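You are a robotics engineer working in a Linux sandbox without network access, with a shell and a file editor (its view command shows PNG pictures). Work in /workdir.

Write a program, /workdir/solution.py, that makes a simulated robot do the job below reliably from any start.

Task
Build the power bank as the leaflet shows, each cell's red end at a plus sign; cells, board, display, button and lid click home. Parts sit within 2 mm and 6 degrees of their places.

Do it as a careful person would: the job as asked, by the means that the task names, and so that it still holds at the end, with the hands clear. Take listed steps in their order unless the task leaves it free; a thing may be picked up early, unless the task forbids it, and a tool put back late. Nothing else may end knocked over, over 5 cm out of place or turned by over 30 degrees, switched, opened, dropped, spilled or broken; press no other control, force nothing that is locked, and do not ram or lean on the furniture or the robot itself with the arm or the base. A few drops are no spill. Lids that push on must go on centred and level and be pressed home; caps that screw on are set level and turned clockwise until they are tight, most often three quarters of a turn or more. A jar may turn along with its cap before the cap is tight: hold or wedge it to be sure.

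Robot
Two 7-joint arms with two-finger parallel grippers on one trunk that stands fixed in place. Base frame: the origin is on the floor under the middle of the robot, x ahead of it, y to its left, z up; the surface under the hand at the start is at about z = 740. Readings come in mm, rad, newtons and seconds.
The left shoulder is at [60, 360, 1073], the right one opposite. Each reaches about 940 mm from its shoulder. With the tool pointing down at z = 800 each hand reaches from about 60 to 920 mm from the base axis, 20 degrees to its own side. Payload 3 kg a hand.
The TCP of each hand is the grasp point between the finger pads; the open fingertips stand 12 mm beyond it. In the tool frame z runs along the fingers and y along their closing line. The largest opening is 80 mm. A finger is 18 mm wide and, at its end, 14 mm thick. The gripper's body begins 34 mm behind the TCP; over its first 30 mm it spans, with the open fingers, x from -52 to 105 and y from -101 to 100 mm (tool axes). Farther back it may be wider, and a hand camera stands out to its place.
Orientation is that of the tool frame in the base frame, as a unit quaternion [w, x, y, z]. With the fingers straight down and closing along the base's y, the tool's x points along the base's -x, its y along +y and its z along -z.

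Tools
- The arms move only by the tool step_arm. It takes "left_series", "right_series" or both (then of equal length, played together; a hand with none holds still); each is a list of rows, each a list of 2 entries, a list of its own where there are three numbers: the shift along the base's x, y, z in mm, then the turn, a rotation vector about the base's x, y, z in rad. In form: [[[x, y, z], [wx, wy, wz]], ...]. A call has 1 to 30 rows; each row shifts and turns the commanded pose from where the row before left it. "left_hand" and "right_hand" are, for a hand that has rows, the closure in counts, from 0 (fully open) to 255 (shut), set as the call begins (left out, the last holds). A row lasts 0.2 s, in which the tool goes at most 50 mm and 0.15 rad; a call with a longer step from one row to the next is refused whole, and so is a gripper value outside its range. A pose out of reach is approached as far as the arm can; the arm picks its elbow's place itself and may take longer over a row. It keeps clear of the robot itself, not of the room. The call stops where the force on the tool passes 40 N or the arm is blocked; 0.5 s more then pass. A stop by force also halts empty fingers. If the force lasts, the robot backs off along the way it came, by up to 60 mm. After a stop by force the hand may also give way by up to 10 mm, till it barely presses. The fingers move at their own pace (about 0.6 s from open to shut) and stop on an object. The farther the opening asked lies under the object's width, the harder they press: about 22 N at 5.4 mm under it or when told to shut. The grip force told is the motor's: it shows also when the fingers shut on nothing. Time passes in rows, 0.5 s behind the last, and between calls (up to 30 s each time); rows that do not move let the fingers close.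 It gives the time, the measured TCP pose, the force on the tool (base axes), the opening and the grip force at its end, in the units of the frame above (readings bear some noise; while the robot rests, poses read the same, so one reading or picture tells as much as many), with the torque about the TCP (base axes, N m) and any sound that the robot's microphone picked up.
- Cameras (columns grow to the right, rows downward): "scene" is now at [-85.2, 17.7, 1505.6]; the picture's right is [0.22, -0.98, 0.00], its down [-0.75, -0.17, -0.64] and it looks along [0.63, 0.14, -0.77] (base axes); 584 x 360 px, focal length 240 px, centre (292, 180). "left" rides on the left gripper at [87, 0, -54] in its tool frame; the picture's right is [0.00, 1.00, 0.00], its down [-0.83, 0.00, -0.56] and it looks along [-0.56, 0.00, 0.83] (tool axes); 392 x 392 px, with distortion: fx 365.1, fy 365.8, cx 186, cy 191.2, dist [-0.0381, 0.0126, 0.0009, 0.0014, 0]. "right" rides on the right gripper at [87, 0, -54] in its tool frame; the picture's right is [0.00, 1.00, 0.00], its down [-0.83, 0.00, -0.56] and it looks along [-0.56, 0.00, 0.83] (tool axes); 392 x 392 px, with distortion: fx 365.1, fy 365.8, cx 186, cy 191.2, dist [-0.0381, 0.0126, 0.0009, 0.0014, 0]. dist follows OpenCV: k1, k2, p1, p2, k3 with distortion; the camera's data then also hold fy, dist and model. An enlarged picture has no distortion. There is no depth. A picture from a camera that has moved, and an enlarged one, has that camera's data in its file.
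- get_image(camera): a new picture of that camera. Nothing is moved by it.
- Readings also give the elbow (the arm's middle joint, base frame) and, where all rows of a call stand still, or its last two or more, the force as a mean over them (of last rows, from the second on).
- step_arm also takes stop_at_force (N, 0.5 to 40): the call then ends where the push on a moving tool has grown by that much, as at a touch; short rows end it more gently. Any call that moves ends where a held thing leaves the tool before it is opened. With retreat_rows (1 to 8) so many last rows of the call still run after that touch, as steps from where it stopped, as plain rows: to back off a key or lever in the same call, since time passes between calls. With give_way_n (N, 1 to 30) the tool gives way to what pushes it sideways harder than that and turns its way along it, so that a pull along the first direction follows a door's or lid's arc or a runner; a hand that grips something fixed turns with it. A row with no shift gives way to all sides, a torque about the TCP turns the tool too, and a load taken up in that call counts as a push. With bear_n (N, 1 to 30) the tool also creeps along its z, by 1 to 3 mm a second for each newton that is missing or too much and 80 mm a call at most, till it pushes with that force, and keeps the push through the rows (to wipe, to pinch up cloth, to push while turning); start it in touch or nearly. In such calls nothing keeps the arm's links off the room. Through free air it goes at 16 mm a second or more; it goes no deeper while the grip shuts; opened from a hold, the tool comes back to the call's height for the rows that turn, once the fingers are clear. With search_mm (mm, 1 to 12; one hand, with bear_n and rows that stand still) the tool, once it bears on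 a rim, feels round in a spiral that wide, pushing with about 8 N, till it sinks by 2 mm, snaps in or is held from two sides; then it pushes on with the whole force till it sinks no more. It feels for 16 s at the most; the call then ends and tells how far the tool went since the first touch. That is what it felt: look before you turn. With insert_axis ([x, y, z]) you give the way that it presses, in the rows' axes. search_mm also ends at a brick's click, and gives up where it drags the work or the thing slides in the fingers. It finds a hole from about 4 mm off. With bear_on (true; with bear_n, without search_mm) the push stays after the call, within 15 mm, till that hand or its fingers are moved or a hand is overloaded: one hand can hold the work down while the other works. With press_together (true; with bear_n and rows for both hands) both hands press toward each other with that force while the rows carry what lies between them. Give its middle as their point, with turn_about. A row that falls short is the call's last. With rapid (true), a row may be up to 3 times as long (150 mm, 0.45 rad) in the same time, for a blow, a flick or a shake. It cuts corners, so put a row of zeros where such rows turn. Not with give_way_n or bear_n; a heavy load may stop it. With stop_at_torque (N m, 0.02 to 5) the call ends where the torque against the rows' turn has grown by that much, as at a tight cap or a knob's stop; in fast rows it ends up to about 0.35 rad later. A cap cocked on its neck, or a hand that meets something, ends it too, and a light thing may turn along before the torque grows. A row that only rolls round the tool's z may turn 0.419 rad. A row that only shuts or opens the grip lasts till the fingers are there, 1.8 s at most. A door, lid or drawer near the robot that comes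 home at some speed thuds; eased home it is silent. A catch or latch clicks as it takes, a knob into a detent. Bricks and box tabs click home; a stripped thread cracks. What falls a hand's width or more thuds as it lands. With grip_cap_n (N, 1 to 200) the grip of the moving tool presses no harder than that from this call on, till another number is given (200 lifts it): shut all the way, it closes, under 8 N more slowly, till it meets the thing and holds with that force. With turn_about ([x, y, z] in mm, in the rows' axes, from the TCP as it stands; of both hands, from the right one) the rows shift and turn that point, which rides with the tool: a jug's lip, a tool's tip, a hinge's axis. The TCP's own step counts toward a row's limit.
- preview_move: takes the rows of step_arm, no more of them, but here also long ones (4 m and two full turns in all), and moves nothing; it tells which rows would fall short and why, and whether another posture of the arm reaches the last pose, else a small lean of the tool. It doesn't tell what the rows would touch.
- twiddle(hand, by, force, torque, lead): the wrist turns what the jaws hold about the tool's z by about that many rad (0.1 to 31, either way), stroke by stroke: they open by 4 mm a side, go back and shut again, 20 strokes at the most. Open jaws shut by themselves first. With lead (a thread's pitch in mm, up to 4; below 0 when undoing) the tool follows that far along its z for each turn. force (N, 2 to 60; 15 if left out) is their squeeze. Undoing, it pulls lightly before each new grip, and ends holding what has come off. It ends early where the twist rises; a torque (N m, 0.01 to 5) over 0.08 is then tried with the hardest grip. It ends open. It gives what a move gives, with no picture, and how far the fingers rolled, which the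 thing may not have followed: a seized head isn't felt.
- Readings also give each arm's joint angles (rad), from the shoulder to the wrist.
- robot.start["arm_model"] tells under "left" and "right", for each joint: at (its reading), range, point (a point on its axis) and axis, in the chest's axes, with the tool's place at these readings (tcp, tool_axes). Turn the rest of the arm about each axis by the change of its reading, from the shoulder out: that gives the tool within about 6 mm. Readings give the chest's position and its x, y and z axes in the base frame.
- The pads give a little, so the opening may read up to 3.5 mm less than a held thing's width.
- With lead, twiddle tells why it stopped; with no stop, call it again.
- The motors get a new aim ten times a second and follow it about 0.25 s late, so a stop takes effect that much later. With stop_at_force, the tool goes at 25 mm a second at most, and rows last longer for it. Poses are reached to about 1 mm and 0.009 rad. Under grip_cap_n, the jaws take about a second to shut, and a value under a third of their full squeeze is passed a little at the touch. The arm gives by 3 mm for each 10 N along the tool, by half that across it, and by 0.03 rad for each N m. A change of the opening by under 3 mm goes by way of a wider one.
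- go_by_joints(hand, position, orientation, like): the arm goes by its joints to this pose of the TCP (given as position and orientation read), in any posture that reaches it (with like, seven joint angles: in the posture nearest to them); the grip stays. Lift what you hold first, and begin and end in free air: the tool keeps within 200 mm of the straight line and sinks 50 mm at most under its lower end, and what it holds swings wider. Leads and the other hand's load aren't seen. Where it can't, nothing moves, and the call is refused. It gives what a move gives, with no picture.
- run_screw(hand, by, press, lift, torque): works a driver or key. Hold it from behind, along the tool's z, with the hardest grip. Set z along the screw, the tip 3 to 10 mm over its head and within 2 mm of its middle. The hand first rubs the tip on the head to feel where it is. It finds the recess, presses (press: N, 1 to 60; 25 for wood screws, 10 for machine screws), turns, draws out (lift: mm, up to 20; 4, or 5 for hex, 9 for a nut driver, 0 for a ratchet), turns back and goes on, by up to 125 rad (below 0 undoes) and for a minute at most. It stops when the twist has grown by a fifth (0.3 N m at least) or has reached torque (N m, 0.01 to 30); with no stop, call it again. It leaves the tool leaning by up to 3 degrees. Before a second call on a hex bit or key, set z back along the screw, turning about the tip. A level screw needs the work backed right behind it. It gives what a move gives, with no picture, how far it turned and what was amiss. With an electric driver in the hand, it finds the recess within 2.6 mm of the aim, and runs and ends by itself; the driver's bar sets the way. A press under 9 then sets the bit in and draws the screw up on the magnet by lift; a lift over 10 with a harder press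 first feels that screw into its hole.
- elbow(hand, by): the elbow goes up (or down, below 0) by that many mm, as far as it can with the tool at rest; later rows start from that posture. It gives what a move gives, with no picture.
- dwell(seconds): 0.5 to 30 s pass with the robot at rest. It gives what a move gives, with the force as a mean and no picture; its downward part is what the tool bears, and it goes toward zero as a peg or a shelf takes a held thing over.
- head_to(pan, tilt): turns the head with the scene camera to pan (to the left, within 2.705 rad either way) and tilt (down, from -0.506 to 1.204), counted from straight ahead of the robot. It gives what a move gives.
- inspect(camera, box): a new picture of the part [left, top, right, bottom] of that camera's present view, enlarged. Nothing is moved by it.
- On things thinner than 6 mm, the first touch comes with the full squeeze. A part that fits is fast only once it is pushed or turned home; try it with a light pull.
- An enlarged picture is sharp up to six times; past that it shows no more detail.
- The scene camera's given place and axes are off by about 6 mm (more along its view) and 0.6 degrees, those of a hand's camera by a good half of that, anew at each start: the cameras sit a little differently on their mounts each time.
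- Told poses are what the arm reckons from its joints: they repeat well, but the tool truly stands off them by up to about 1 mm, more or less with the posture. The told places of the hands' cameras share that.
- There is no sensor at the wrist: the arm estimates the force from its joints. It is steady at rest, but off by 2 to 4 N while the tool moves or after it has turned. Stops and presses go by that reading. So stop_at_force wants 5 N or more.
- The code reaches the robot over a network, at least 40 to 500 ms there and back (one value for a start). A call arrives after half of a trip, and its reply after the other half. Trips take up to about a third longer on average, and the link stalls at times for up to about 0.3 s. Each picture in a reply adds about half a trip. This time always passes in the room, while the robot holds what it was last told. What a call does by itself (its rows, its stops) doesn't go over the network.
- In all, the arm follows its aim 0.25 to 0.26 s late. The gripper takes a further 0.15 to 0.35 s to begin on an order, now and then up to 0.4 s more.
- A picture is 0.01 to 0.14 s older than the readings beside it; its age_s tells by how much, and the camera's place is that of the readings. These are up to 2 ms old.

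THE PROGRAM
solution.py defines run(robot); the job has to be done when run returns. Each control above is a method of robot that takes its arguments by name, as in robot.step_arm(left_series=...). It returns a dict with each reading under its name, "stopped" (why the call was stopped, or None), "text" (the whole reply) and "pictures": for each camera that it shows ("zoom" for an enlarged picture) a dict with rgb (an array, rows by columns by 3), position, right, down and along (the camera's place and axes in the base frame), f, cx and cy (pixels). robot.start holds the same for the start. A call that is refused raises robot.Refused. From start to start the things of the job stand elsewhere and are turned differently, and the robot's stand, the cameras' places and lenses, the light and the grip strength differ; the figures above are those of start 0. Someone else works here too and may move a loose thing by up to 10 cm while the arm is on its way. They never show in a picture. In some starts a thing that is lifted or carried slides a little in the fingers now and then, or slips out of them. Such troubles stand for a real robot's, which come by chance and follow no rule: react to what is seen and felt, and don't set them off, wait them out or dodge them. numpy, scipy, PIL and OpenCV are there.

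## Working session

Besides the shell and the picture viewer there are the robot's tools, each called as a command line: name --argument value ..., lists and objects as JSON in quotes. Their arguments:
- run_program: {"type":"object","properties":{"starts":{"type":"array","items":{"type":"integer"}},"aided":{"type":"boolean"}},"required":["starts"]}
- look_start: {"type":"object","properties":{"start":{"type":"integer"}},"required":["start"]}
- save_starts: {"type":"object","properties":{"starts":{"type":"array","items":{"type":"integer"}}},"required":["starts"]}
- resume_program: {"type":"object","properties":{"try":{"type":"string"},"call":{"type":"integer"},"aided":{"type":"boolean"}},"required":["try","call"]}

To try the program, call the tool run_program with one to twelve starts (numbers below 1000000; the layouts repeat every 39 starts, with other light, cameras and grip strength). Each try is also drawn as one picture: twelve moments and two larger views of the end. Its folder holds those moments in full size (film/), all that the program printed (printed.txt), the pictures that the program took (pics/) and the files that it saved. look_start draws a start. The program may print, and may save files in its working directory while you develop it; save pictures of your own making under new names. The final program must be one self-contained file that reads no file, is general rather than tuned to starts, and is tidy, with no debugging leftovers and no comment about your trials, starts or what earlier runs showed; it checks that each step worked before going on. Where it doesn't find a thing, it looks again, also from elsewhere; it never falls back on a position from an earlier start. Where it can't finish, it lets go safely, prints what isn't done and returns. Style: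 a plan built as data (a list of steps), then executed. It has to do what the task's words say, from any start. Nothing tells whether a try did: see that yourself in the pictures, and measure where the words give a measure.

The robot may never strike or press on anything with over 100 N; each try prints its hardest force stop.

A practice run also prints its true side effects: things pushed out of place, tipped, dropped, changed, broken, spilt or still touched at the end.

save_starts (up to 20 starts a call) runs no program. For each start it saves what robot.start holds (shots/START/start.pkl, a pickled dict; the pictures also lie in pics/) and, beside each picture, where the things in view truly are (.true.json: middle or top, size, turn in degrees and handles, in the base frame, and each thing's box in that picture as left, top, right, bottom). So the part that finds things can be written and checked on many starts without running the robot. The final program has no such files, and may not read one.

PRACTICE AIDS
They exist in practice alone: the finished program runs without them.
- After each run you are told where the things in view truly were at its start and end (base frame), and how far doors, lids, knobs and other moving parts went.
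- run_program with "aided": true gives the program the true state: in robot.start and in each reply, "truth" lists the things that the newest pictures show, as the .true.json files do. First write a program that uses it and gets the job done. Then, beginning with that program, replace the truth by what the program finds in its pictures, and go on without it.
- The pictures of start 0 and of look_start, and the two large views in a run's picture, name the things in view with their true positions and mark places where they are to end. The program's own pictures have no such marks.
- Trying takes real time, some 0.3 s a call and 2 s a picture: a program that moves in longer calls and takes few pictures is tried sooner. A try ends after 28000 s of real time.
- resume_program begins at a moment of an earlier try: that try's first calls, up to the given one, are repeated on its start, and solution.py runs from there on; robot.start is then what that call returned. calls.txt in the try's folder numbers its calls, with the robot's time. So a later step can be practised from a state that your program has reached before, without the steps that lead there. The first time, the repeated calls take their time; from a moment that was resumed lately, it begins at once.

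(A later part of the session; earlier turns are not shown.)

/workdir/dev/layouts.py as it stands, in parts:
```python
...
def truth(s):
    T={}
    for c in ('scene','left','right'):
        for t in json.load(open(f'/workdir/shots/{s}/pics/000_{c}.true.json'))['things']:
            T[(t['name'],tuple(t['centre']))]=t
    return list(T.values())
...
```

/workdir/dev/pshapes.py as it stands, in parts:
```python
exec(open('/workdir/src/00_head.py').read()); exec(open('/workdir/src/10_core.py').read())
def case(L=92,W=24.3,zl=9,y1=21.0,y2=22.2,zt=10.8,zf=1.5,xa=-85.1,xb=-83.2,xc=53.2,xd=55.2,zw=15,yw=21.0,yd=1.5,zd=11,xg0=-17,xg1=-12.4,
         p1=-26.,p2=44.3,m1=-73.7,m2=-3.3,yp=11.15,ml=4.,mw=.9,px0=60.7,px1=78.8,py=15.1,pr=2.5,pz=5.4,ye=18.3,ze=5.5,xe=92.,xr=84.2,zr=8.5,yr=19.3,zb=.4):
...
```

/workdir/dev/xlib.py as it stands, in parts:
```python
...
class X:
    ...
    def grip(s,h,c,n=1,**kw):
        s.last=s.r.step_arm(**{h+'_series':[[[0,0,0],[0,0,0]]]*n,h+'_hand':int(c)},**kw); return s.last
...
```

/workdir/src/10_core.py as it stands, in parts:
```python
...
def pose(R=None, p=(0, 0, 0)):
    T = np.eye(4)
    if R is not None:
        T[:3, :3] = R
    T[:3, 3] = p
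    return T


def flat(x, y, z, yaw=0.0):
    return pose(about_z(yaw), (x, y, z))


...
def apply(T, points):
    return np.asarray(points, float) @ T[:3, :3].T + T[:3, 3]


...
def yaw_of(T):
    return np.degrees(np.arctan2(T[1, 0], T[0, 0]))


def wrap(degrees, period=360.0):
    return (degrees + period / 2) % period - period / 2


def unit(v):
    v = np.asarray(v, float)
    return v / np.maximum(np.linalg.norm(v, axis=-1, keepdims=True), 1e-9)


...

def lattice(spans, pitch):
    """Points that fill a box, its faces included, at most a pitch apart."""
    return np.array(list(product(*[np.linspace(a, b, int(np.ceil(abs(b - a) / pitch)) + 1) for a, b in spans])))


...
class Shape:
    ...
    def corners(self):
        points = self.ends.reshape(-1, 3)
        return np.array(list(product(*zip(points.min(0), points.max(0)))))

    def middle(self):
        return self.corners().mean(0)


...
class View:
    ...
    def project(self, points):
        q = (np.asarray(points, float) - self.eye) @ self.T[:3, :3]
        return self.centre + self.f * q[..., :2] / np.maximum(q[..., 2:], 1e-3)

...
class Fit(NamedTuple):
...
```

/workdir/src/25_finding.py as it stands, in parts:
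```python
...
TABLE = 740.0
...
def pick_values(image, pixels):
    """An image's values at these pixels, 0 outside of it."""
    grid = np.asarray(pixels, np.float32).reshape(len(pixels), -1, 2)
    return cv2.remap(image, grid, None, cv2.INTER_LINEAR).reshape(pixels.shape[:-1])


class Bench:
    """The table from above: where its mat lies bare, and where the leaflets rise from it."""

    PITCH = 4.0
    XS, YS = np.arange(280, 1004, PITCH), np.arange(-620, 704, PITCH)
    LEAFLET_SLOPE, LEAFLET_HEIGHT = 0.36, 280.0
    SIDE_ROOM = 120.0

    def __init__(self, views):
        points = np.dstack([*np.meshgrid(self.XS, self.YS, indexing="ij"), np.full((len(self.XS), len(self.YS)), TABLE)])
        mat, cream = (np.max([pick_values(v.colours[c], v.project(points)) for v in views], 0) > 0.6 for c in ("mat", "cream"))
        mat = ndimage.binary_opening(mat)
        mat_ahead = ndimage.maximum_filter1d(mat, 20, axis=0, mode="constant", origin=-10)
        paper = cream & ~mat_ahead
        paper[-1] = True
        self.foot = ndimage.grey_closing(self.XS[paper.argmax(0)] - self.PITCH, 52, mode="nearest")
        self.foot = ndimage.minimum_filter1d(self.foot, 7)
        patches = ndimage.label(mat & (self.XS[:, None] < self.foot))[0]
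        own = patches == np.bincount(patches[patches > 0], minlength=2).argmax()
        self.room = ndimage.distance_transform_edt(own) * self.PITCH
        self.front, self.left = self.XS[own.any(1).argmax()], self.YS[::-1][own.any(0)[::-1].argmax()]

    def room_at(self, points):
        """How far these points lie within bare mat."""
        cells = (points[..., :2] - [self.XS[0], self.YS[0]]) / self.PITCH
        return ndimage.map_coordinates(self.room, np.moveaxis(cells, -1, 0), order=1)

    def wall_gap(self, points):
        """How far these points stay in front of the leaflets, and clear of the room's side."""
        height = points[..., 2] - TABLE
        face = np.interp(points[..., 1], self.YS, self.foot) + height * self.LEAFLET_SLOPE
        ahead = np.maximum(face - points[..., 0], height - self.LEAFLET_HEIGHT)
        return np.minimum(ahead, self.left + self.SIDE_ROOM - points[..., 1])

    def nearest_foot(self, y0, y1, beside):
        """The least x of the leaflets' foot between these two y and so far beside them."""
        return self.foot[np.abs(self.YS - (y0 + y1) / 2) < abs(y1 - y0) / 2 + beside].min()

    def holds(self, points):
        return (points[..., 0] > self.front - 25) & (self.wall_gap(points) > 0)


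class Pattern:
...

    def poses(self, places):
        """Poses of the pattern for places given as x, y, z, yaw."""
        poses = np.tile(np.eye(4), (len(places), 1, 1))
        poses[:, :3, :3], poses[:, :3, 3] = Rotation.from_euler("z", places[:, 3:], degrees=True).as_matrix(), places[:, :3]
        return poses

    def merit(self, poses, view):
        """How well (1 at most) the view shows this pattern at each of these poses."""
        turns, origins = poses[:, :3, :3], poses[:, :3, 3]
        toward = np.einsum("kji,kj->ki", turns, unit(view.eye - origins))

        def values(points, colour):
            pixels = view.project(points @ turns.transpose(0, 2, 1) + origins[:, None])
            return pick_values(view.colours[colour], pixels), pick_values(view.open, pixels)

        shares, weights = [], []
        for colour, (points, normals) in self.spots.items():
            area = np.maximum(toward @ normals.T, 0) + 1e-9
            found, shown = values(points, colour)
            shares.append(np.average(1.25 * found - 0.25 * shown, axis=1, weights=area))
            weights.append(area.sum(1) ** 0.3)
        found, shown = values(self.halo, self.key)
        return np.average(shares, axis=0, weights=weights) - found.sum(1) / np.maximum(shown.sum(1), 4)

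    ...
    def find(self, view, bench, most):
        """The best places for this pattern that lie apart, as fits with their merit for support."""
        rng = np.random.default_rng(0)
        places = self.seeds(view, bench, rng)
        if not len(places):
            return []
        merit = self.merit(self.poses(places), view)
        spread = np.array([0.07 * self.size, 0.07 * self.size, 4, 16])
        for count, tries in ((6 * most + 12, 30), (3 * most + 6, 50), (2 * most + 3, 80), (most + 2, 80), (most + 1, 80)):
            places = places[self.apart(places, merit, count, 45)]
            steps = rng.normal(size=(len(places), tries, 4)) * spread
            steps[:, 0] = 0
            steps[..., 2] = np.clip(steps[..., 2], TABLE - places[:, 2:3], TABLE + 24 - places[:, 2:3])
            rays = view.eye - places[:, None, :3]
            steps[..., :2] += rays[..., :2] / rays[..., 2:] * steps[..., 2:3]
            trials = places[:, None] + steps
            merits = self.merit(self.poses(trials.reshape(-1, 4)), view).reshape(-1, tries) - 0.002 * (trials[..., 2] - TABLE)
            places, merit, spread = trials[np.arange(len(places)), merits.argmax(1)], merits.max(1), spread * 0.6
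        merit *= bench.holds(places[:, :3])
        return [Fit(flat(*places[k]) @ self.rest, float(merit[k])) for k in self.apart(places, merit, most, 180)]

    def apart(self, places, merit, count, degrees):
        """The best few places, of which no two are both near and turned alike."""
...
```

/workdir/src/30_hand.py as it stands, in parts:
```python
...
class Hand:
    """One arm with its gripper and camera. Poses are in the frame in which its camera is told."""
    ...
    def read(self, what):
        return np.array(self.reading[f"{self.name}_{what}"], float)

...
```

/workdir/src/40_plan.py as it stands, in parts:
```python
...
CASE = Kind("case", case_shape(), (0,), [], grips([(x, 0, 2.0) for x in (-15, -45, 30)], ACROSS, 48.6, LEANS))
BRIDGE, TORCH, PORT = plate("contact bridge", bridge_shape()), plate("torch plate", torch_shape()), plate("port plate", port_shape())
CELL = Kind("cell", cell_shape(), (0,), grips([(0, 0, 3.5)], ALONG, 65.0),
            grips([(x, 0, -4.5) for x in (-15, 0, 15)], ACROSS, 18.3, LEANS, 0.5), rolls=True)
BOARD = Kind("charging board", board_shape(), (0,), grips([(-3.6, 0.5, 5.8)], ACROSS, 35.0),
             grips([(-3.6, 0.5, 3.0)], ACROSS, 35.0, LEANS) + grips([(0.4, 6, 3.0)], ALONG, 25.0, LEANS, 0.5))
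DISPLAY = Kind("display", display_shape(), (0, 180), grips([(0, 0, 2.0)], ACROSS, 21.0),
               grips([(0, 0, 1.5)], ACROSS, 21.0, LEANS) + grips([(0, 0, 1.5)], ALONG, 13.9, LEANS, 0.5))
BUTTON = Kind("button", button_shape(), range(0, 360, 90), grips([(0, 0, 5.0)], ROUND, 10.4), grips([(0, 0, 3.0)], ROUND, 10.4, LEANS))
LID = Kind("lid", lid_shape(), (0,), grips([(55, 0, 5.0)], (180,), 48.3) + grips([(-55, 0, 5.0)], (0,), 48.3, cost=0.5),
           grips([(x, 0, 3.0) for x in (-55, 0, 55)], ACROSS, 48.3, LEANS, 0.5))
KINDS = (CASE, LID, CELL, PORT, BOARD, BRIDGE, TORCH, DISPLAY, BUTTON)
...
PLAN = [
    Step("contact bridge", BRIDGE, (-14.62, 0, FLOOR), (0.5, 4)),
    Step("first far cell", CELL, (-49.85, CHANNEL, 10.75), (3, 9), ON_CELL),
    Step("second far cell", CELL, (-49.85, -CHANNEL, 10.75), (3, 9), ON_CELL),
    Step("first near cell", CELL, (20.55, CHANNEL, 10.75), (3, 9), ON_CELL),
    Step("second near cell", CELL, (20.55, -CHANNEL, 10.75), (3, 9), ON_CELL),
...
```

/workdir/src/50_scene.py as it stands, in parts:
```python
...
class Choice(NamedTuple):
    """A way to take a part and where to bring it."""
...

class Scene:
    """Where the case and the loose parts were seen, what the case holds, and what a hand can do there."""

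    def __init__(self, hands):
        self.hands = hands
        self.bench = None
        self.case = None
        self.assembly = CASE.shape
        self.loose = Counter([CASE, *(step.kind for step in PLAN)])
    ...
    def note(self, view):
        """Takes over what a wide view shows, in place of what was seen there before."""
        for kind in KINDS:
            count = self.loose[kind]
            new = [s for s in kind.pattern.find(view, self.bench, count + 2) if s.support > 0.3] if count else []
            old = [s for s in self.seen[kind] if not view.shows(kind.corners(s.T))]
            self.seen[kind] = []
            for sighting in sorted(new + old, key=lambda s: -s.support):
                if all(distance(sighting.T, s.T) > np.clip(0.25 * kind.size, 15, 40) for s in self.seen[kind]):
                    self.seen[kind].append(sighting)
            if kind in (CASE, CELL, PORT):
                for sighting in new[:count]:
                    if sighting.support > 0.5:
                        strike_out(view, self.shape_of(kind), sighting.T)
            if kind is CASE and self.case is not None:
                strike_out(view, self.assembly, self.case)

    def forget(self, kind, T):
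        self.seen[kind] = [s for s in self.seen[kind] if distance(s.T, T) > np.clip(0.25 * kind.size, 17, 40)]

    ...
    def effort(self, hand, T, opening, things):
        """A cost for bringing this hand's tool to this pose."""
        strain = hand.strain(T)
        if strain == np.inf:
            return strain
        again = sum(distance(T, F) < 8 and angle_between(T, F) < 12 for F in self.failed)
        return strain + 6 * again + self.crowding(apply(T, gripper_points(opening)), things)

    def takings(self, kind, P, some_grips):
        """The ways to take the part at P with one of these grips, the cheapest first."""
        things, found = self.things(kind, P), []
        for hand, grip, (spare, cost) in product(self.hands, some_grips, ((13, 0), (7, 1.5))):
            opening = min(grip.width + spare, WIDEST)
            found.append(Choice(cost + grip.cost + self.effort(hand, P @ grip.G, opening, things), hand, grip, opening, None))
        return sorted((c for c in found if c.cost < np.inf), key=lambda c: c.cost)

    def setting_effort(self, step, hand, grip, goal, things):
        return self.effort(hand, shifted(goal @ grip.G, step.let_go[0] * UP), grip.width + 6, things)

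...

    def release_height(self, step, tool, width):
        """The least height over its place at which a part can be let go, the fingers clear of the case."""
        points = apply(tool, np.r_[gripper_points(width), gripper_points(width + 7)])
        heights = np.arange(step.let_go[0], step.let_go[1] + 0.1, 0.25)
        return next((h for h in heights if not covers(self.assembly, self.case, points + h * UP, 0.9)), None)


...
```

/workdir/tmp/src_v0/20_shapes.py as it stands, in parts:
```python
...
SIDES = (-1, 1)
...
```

View /workdir/tmp/v.png

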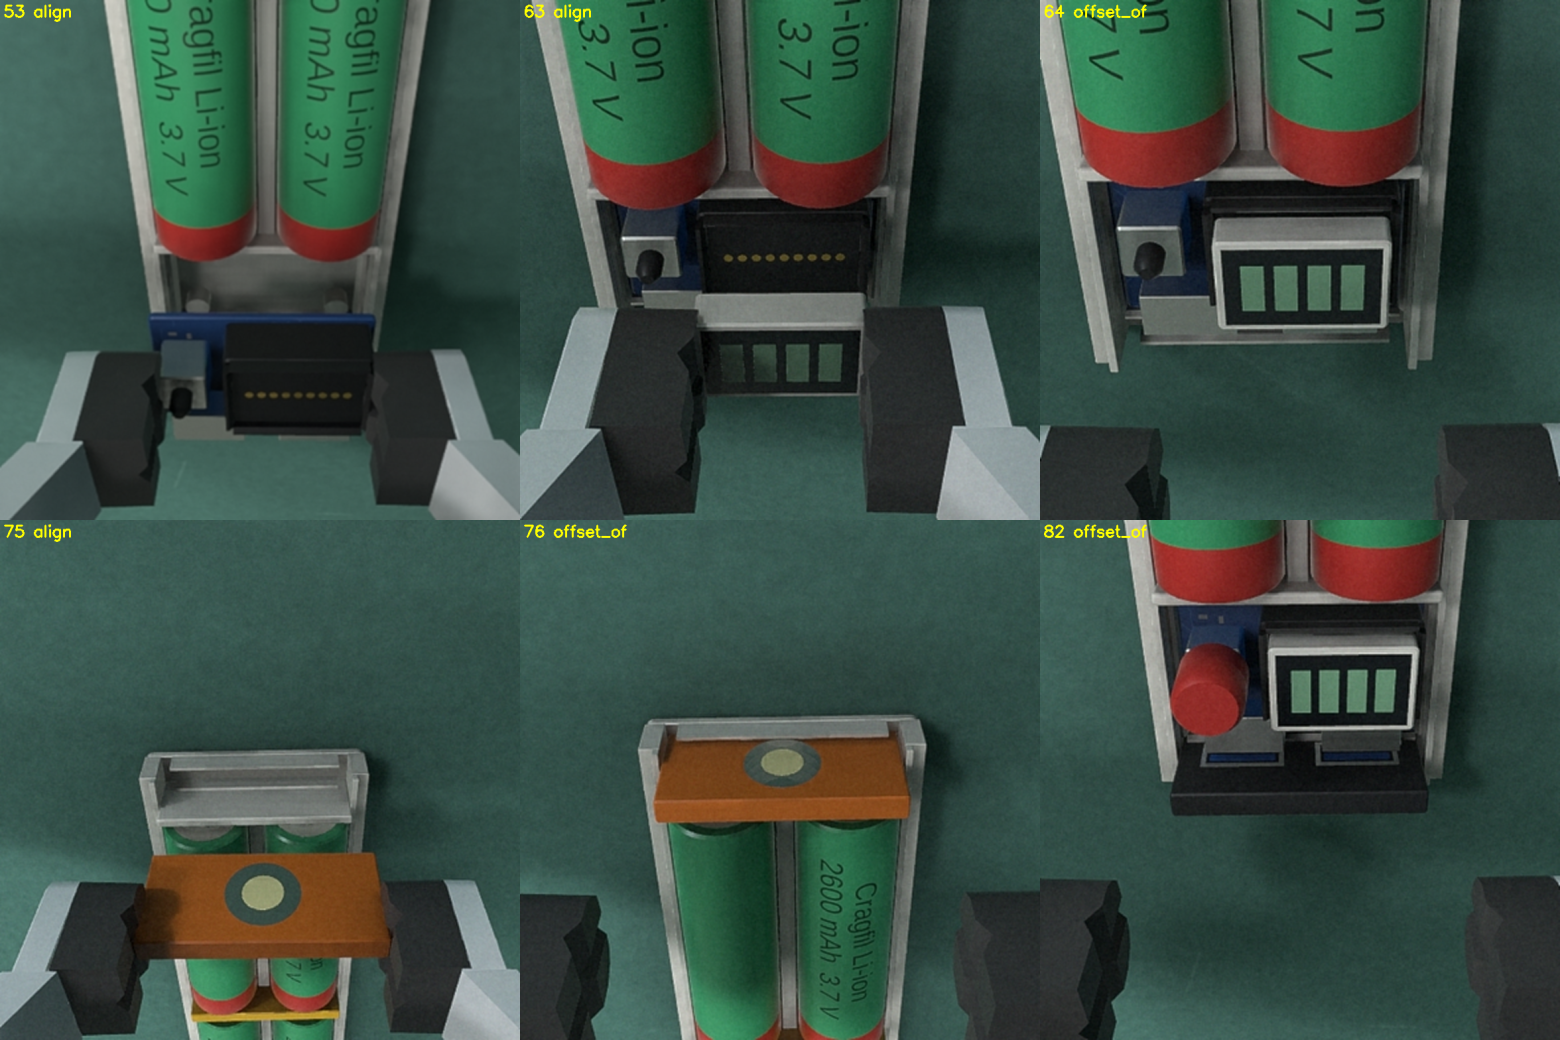

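```bash
cd /workdir && python3 - <<'E'
s=open('src/25_finding.py').read()
a=s.index('class Bench:'); b=s.index('    def wall_gap(')
s=s[:a]+'''class Bench:
    """The table from above: where its mat lies bare, and where the leaflets rise from it."""

    PITCH = 4.0
    XS, YS = np.arange(280, 1004, PITCH), np.arange(-620, 704, PITCH)
    POINTS = np.dstack([*np.meshgrid(XS, YS, indexing="ij"), np.full((len(XS), len(YS)), TABLE)])
    LEAFLET_SLOPE, LEAFLET_HEIGHT = 0.36, 280.0
    SIDE_ROOM = 120.0

    def __init__(self, views):
        mat, cream = (np.any([self.map_of(view, colour) for view in views], 0) for colour in ("mat", "cream"))
        mat = ndimage.binary_opening(mat)
        paper = cream & ~ndimage.maximum_filter1d(mat, 20, axis=0, mode="constant", origin=-10)
        paper[-1] = True
        self.foot = ndimage.grey_closing(self.XS[paper.argmax(0)] - self.PITCH, 52, mode="nearest")
        self.foot = ndimage.minimum_filter1d(self.foot, 7)
        patches = ndimage.label(mat & (self.XS[:, None] < self.foot))[0]
        self.bare = patches == np.bincount(patches[patches > 0], minlength=2).argmax()
        self.front, self.left = self.XS[self.bare.any(1).argmax()], self.YS[::-1][self.bare.any(0)[::-1].argmax()]
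        self.extent = ndimage.binary_fill_holes(self.outline(self.POINTS[self.bare], 0))

    def map_of(self, view, colour):
        return pick_values(view.colours[colour], view.project(self.POINTS)) > 0.6

    def note(self, view):
        self.bare |= self.map_of(view, "mat") & self.extent

    def cells(self, points):
        return (points[..., :2] - [self.XS[0], self.YS[0]]) / self.PITCH

    def outline(self, points, grown):
        """The cells within the hull of these points, and so many more round it."""
        hull = cv2.convexHull(np.int32(np.rint(self.cells(points)[:, ::-1])))
        return cv2.dilate(cv2.fillConvexPoly(np.zeros(self.bare.shape, np.uint8), hull, 1), None, iterations=grown) > 0

    def room_at(self, points, taken, freed):
        """How far these points lie within bare mat, with the hulls of some points taken and of some freed."""
        bare = self.bare.copy()
        for corners in freed:
            bare |= self.outline(corners, 3) & self.extent
        for corners in taken:
            bare &= ~self.outline(corners, 0)
        room = ndimage.distance_transform_edt(bare) * self.PITCH
        return ndimage.map_coordinates(room, np.moveaxis(self.cells(points), -1, 0), order=1)

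'''+s[b:]
s=s.replace('''        self.extent = ndimage.binary_fill_holes(self.outline(self.POINTS[self.bare], 0))''','''        self.extent = self.outline(self.POINTS[self.bare], 0)''')
a=s.index('    def poses(self, places):'); b=s.index('    def merit(')
s=s[:a]+s[b:]
s=s.replace('''    def merit(self, poses, view):
        """How well (1 at most) the view shows this pattern at each of these poses."""
        turns, origins = poses[:, :3, :3], poses[:, :3, 3]
        toward = np.einsum("kji,kj->ki", turns, unit(view.eye - origins))
''','''    def merit(self, places, view):
        """How well (1 at most) the view shows this pattern at each of these places."""
        toward = spread_out((view.eye - places[:, :3])[:, None], places * [0, 0, 0, -1])[:, 0]
''').replace('''view.project(points @ turns.transpose(0, 2, 1) + origins[:, None])''','view.project(spread_out(points, places))').replace('np.maximum(toward @ normals.T, 0)','np.maximum(unit(toward) @ normals.T, 0)')
s=s.replace("self.merit(self.poses(places), view)","self.merit(places, view)").replace("self.merit(self.poses(trials.reshape(-1, 4)), view)","self.merit(trials.reshape(-1, 4), view)")
open('src/25_finding.py','w').write(s)

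s=open('src/10_core.py').read()
s=s.replace('''def lattice(spans, pitch):''','''def spread_out(points, places):
    """These points as they lie at each of many places, given as x, y, z, yaw."""
    turns = Rotation.from_euler("z", places[:, 3:], degrees=True).as_matrix()
    return points @ turns.transpose(0, 2, 1) + places[:, None, :3]


def lattice(spans, pitch):''')
open('src/10_core.py','w').write(s)

s=open('src/50_scene.py').read()
s=s.replace('''        for kind in KINDS:
            count = self.loose[kind]''','''        self.bench.note(view)
        for kind in KINDS:
            count = self.loose[kind]''')
a=s.index('    def setting_effort('); b=s.index('    def release_height(')
s=s[:a]+'''    def cheapest(self, takings, goals, things):
        """The best of these takings with the best of these goals, each of which comes with a cost."""
        best = NO_WAY
        for taking, (goal, cost) in product(takings, goals):
            if taking.cost + cost < best.cost:
                cost += taking.cost + self.effort(taking.hand, goal @ taking.grip.G, taking.grip.width + 6, things)
                best = min(best, taking._replace(cost=cost, goal=goal), key=lambda c: c.cost)
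        return best

    def direct(self, step, P):
        """The best way to take the part at P straight to its place in the case."""
        goals = [(self.case @ pose(p=step.home) @ turned, 0) for turned in step.kind.turns]
        things = [thing for thing in self.things(step.kind, P) if thing[0] is not self.assembly]
        return self.cheapest(self.takings(step.kind, P, step.kind.setting), goals, things)

    def awkwardness(self, kind, places, P):
        """A cost for the part that now lies at P to lie at each of these places instead."""
        half = np.ptp(kind.shape.corners(), axis=0) / 2
        ground = spread_out(lattice([(-half[0], half[0]), (-half[1], half[1]), (0, 0)], 17), places)
        taken = [apply(T, shape.corners()) for shape, T in self.things(kind, P)]
        room = self.bench.room_at(ground, taken, [kind.corners(P)] * (kind in (CASE, LID))).min(1)
        ends = spread_out(np.outer(SIDES, [half[0], 0, 0]), places)
        beyond = np.array([np.linalg.norm(ends[..., :2] - h.shoulder[:2], axis=2).max(1) - h.REACH + 20 for h in self.hands])
        cost = np.clip(beyond / 5 + 1, 0, 4).sum(0) + np.clip(beyond.min(0) / 2, 0, None)
        cost += np.clip(115 - self.bench.wall_gap(ends).min(1), 0, None) / 3 + np.clip(26 - room, 0, None) / 5
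        return cost + 100 * (room < 6)

    def spots(self, kind, P, count):
        """Some handy places on the bare mat for the part at P, as poses with their costs."""
        places = np.array(list(product(np.arange(self.bench.front + 20, 800, 14), np.arange(-300, 400, 14), [TABLE], range(0, 180, 15))))
        cost = self.awkwardness(kind, places, P) + np.linalg.norm(places[:, :2] - P[:2, 3], axis=1) / 300
        best = [k for k in kind.pattern.apart(places, -cost, count, 40) if cost[k] < 100]
        goals = [(flat(*places[k]) @ flat(0, 0, 0, half) @ kind.pattern.rest, cost[k]) for k in best for half in (0, 180)]
        return [(T, cost + abs(wrap(yaw_of(T) - yaw_of(P))) / 180) for T, cost in goals]

    def case_move(self):
        """The best way to a place where the case is handier for both hands, if it is worth the while."""
        now = self.awkwardness(CASE, np.array([[*self.case[:2, 3], TABLE, yaw_of(self.case)]]), self.case)[0] % 100
        if now < 2.5:
            return NO_WAY
        goals = [(T, cost) for T, cost in self.spots(CASE, self.case, 10) if cost < now - 0.5]
        return self.cheapest(self.takings(CASE, self.case, CASE.moving), goals, self.things(CASE, self.case))

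    def detour(self, step, P):
        """The best way to a place from which the part at P can go straight into the case."""
        goals = [(T, cost + self.direct(step, T).cost) for T, cost in self.spots(step.kind, P, 6)]
        return self.cheapest(self.takings(step.kind, P, step.kind.moving), goals, self.things(step.kind, P))

'''+s[b:]
s=s.replace('''class Scene:''','''NO_WAY = Choice(np.inf, None, None, 0.0, None)


class Scene:''')
open('src/50_scene.py','w').write(s)
E
cat > dev/plantest.py <<'E'
import sys,time; sys.path.insert(0,'/workdir/dev')
from lib import *
from layouts import truth
class R: start={'pictures':{'left':0,'right':0},**{f'{h}_orientation':[0,0,1,0] for h in('left','right')},**{f'{h}_position':[0,0,0] for h in('left','right')}}
N={'power bank case':CASE,'power bank lid':LID,'round cell':CELL,'port plate':PORT,'charging board':BOARD,'contact bridge':BRIDGE,'torch plate':TORCH,'charge display':DISPLAY,'button cap':BUTTON}
def scene_of(s):
    T=truth(s); sc=Scene([Hand(R,'right'),Hand(R,'left')]); B=Bench.__new__(Bench); sc.bench=B
    lf=[t for t in T if t['name']=='power bank leaflet']; mb=[t for t in T if t['name']=='small parts board']
    B.front=mb[0]['centre'][0]-205 if mb else 356; yr=mb[0]['centre'][1]+130 if mb else -260; B.left=yr+730
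    lf=lf[0] if lf else dict(centre=[B.front+560,yr+300,0],yaw=-90)
    B.foot=np.where(np.abs(B.YS-lf['centre'][1])<222,lf['centre'][0]-101+(B.YS-lf['centre'][1])*np.tan(np.radians(-90-lf['yaw'])),996)
    B.bare=(B.XS[:,None]>B.front)&(B.XS[:,None]<B.foot)&(B.YS>yr)&(B.YS<B.left); B.extent=B.bare.copy()
    for t in T:
        F=flat(*t['centre'],t['yaw']); B.bare&=~B.outline(apply(F,np.array(list(product(*[(-a/2,a/2) for a in t['size']])))),1)
        if t['name'] in N: k=N[t['name']]; P=F@pose(p=-k.shape.middle()); P[2,3]=max(P[2,3],740); sc.seen[k].append(Fit(P,.9))
    return sc
if __name__=='__main__':
  for s in map(int,sys.argv[1:]):
    sc=scene_of(s); out=[]; t0=time.time()
    if not sc.seen[CASE]: print(s,'nocase'); continue
    sc.case=sc.seen[CASE][0].T; now=sc.awkwardness(CASE,np.array([[*sc.case[:2,3],TABLE,yaw_of(sc.case)]]),sc.case)[0]; c=sc.case_move(); out.append(f'case {now:.0f}')
    if c.cost<np.inf: out.append(f'->{c.cost:.1f}@{c.goal[0,3]:.0f},{c.goal[1,3]:.0f}'); sc.case=c.goal
    elif now>2.5: out.append(f'STAYS({len(sc.takings(CASE,sc.case,CASE.moving))})')
    for st in PLAN:
        if not sc.seen[st.kind]: continue
        P=min((x.T for x in sc.seen[st.kind]),key=lambda P:sc.direct(st,P).cost); d=sc.direct(st,P)
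        if d.cost>8: e=sc.detour(st,P); out.append(f'{st.kind.name[-5:]}:{d.cost:.0f}/{e.cost:.0f}')
        sc.forget(st.kind,P); sc.loose[st.kind]-=1; sc.bench.bare|=sc.bench.outline(st.kind.corners(P),2)&sc.bench.extent&(P[2,3]<750 and st.kind is CELL)
    print(s,*out,f'{time.time()-t0:.0f}s',end=' | ')
E
nproc; for k in 0 1 2 3; do python3 dev/plantest.py $(seq $k 4 38) > tmp/p$k.txt 2>&1 & done; wait; cat tmp/p?.txt
```

```text
2
0 case 16 STAYS(130) cell:30/2 cell:30/1 cell:inf/1 4s | 4 case 34 STAYS(0) ridge:inf/inf cell:inf/1 board:inf/inf splay:inf/inf plate:inf/inf plate:inf/inf lid:inf/inf 5s | 8 case 1 1s | 12 case 206 STAYS(0) ridge:inf/inf cell:inf/inf cell:inf/inf cell:inf/inf cell:inf/inf board:inf/inf splay:inf/inf utton:inf/0 plate:inf/inf plate:inf/inf lid:inf/inf 10s | 16 case 42 STAYS(132) cell:inf/inf cell:inf/inf cell:inf/inf cell:inf/inf plate:inf/1 6s | 20 case 10 STAYS(78) cell:inf/2 2s | 24 case 10 STAYS(72) 1s | 28 case 1 0s | 32 case 25 STAYS(130) cell:30/1 cell:inf/3 board:inf/inf plate:inf/inf 5s | 36 case 7 STAYS(106) ridge:inf/2 lid:inf/1 3s | 1 case 34 STAYS(18) ridge:inf/inf cell:inf/inf board:inf/1 plate:inf/inf plate:inf/2 lid:inf/1 6s | 5 case 29 STAYS(16) ridge:inf/inf cell:inf/inf splay:inf/1 utton:inf/0 plate:inf/inf plate:inf/2 6s | 9 case 210 STAYS(44) ridge:inf/inf cell:inf/inf cell:inf/inf cell:inf/inf cell:inf/inf plate:inf/inf plate:inf/3 6s | 13 case 8 STAYS(164) ridge:inf/1 cell:inf/2 4s | 17 case 212 STAYS(40) ridge:inf/0 cell:inf/inf cell:inf/inf cell:inf/inf cell:inf/inf board:inf/inf splay:inf/inf utton:inf/inf plate:inf/inf 11s | 21 case 182 STAYS(0) ridge:inf/inf cell:inf/inf cell:inf/inf cell:inf/inf cell:inf/inf board:inf/inf splay:inf/inf plate:inf/inf plate:inf/inf lid:inf/inf 7s | 25 case 156 STAYS(0) ridge:inf/inf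 cell:inf/inf cell:inf/2 board:inf/inf plate:inf/inf plate:inf/1 lid:inf/inf 3s | 29 case 202 STAYS(0) ridge:inf/inf cell:inf/inf cell:inf/inf cell:inf/inf cell:inf/inf board:inf/inf splay:inf/inf utton:inf/inf plate:inf/inf plate:inf/inf lid:inf/inf 4s | 33 case 29 STAYS(128) cell:inf/inf plate:inf/1 2s | 37 case 53 STAYS(110) cell:inf/inf cell:inf/inf plate:inf/inf 2s | 2 case 35 STAYS(80) board:inf/inf splay:inf/inf plate:inf/inf 5s | 6 case 0 ridge:inf/2 cell:inf/3 plate:inf/2 plate:inf/2 2s | 10 case 183 STAYS(0) ridge:inf/inf cell:inf/inf cell:inf/inf board:inf/inf splay:inf/inf utton:inf/inf plate:inf/inf plate:inf/inf lid:inf/inf 8s | 14 case 215 STAYS(0) ridge:inf/inf cell:inf/inf cell:inf/inf cell:inf/inf cell:inf/inf board:inf/inf splay:inf/inf utton:inf/inf plate:inf/inf plate:inf/inf lid:inf/inf 10s | 18 case 1 1s | 22 case 17 STAYS(146) cell:inf/1 cell:inf/2 5s | 26 case 0 lid:inf/inf 1s | 30 case 0 cell:inf/1 2s | 34 case 0 1s | 38 case 29 STAYS(58) ridge:inf/1 board:inf/inf splay:inf/inf plate:inf/1 plate:inf/inf 5s | 3 case 15 STAYS(110) plate:inf/inf 3s | 7 case 7 STAYS(160) 3s | 11 case 181 STAYS(0) ridge:inf/inf cell:inf/inf cell:inf/inf cell:inf/inf board:inf/inf splay:inf/inf utton:inf/inf plate:inf/inf plate:inf/inf lid:inf/inf 9s | 15 case 20 STAYS(0) ridge:inf/inf cell:inf/1 cell:inf/1 cell:inf/1 board:inf/inf splay:inf/inf plate:inf/inf plate:inf/inf lid:inf/inf 7s | 19 case 0 lid:inf/1 1s | 23 case 146 STAYS(64) cell:inf/inf cell:inf/inf cell:inf/2 plate:inf/inf 4s | 27 case 24 STAYS(92) cell:inf/1 cell:inf/1 board:inf/inf splay:inf/inf plate:inf/inf 5s | 31 case 0 cell:inf/1 lid:inf/1 2s | 35 case 2 cell:inf/1 cell:inf/inf 2s | 
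```

```bash
cd /workdir && python3 - <<'E'
s=open('src/10_core.py').read()
s=s.replace('''        points = self.ends.reshape(-1, 3)
        return np.array(list(product(*zip(points.min(0), points.max(0)))))
''','''        """The corners of the box round all solids."""
        rods = [np.insert(np.add.outer([-radius, radius], centre), axis, span, axis=1) for axis, span, centre, radius in self.rods]
        points = np.concatenate(self.blocks + rods)
        return np.array(list(product(*zip(points.min(0), points.max(0)))))
''')
open('src/10_core.py','w').write(s)
s=open('src/50_scene.py').read()
s=s.replace("        return cost + 100 * (room < 6)","        return cost, room").replace('"""A cost for the part that now lies at P to lie at each of these places instead."""','"""What it costs to have the part that now lies at P at each of these places, and the room round it there."""')
s=s.replace('''        cost = self.awkwardness(kind, places, P) + np.linalg.norm(places[:, :2] - P[:2, 3], axis=1) / 300
        best = [k for k in kind.pattern.apart(places, -cost, count, 40) if cost[k] < 100]
''','''        cost, room = self.awkwardness(kind, places, P)
        places, cost = places[room > 6], (cost + np.linalg.norm(places[:, :2] - P[:2, 3], axis=1) / 300)[room > 6]
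        best = kind.pattern.apart(places, -cost, count, 40)
''').replace("self.case)[0] % 100","self.case)[0][0]")
open('src/50_scene.py','w').write(s)
E
sed -i 's/sc.case)\[0\]; c=/sc.case)[0][0]; c=/' dev/plantest.py; for k in 0 1; do python3 dev/plantest.py $(seq $k 2 38) > tmp/p$k.txt 2>&1 & done; wait; cat tmp/p[01].txt | sed 's/ [a-z]*:inf\/inf/ X/g; s/ [0-9]*s |/ |/g'
```

```text
0 case 16 ->0.3@627,134 cell:30/2 cell:30/1 cell:inf/2 | 2 case 35 ->1.1@446,8 | 4 case 34 STAYS(0) X cell:inf/1 X X X X X | 6 case 0 ridge:inf/2 cell:inf/3 plate:inf/2 plate:inf/2 | 8 case 1 | 10 case 83 STAYS(0) X X X X X X X X X | 12 case 106 STAYS(0) X X X X X X X utton:inf/0 X X X | 14 case 115 STAYS(0) X X X X X X X X X X X | 16 case 42 ->1.3@488,-132 cell:inf/1 X X lid:inf/1 | 18 case 1 | 20 case 10 ->0.2@642,106 cell:inf/2 | 22 case 17 ->0.5@628,8 cell:inf/2 | 24 case 10 ->1.4@445,-20 | 26 case 0 X | 28 case 1 | 30 case 0 cell:inf/1 | 32 case 25 ->0.3@670,8 cell:30/1 cell:inf/3 X | 34 case 0 | 36 case 7 ->0.2@670,-20 ridge:inf/2 | 38 case 29 ->0.4@628,134 plate:inf/1 plate:inf/1 | 1 case 34 ->0.8@488,92 ridge:inf/2 plate:inf/2 plate:inf/2 | 3 case 15 ->0.2@670,8 | 5 case 29 ->0.8@502,176 ridge:inf/1 X plate:inf/2 plate:inf/2 | 7 case 7 ->0.3@642,8 | 9 case 110 ->1.0@558,-104 ridge:inf/3 cell:inf/2 plate:inf/3 | 11 case 81 STAYS(0) X X X X X X X X X X | 13 case 8 ->0.4@628,-62 ridge:inf/1 cell:inf/2 | 15 case 20 STAYS(0) X cell:inf/1 cell:inf/1 cell:inf/1 X X X X X | 17 case 112 ->1.2@502,-90 | 19 case 0 lid:inf/1 | 21 case 82 STAYS(0) X X X X X X X X X X | 23 case 46 ->1.3@460,120 cell:inf/2 | 25 case 56 STAYS(0) X X cell:inf/2 X X plate:inf/1 X | 27 case 24 ->0.4@670,-48 | 29 case 102 STAYS(0) X X X X X X X X X X X | 31 case 0 cell:inf/1 lid:inf/1 | 33 case 29 ->0.6@614,22 | 35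 case 2 cell:inf/1 X | 37 case 53 ->0.7@628,-118 | 
```

```bash
cd /workdir && ls -la . src dev && wc -l src/*.py
```

```text
.:
total 120
drwxr-xr-x 10 agent agent  4096 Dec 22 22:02 .
drwxr-xr-x 22 root  root   4096 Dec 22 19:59 ..
drwxr-xr-x  2 agent agent  4096 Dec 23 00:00 __pycache__
drwxr-xr-x  2 agent agent  4096 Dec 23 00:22 dev
-rw-r--r--  1 agent agent   735 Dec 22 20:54 mont.py
drwxr-xr-x  2 agent agent  4096 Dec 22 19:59 pics
drwxr-xr-x 27 agent agent  4096 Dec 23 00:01 runs
drwxr-xr-x 41 agent agent  4096 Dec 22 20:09 shots
-rw-r--r--  1 agent agent 70270 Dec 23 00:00 solution.py
drwxr-xr-x  2 agent agent  4096 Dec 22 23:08 src
drwxr-xr-x  3 agent agent  4096 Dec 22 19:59 start0
drwxr-xr-x  3 agent agent  4096 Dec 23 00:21 tmp

dev:
total 116
drwxr-xr-x  2 agent agent 4096 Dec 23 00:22 .
drwxr-xr-x 10 agent agent 4096 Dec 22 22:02 ..
-rw-r--r--  1 agent agent 3264 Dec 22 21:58 ba.py
-rw-r--r--  1 agent agent 1918 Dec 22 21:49 ba0.py
-rwxr-xr-x  1 agent agent  467 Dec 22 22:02 build.sh
-rw-r--r--  1 agent agent 2098 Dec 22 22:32 colstat.py
-rw-r--r--  1 agent agent 1023 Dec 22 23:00 crops.py
-rw-r--r--  1 agent agent 4474 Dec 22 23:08 debug.py
-rw-r--r--  1 agent agent 1830 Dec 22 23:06 dettest.py
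-rw-r--r--  1 agent agent 7765 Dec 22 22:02 exp1.py
-rw-r--r--  1 agent agent 2184 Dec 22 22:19 exp2.py
-rw-r--r--  1 agent agent  544 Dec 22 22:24 exp3.py
-rw-r--r--  1 agent agent 1603 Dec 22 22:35 exp4.py
-rw-r--r--  1 agent agent 1890 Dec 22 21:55 geo.py
-rw-r--r--  1 agent agent 1675 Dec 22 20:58 layouts.py
-rw-r--r--  1 agent agent 2004 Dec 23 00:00 lib.py
-rw-r--r--  1 agent agent  829 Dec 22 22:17 logview.py
-rw-r--r--  1 agent agent 1646 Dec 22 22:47 paint_try.py
-rw-r--r--  1 agent agent 2359 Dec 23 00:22 plantest.py
-rw-r--r--  1 agent agent 4354 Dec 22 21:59 pshapes.py
-rw-r--r--  1 agent agent 4147 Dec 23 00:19 refine.py
-rw-r--r--  1 agent agent  324 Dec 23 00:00 show.py
-rw-r--r--  1 agent agent  604 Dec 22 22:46 sv.py
-rw-r--r--  1 agent agent 1504 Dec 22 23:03 tones.py
-rw-r--r--  1 agent agent 2814 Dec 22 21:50 xlib.py

src:
total 96
drwxr-xr-x  2 agent agent  4096 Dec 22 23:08 .
drwxr-xr-x 10 agent agent  4096 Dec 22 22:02 ..
-rw-r--r--  1 agent agent   332 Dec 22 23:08 00_head.py
-rw-r--r--  1 agent agent 17330 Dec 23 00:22 10_core.py
-rw-r--r--  1 agent agent  6625 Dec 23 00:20 20_shapes.py
-rw-r--r--  1 agent agent 10781 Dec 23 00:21 25_finding.py
-rw-r--r--  1 agent agent  7804 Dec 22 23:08 30_hand.py
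-rw-r--r--  1 agent agent  4437 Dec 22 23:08 40_plan.py
-rw-r--r--  1 agent agent  8241 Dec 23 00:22 50_scene.py
-rw-r--r--  1 agent agent 13716 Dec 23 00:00 60_builder.py
   11 src/00_head.py
  380 src/10_core.py
  171 src/20_shapes.py
  200 src/25_finding.py
  157 src/30_hand.py
   88 src/40_plan.py
  151 src/50_scene.py
  298 src/60_builder.py
 1456 total
```

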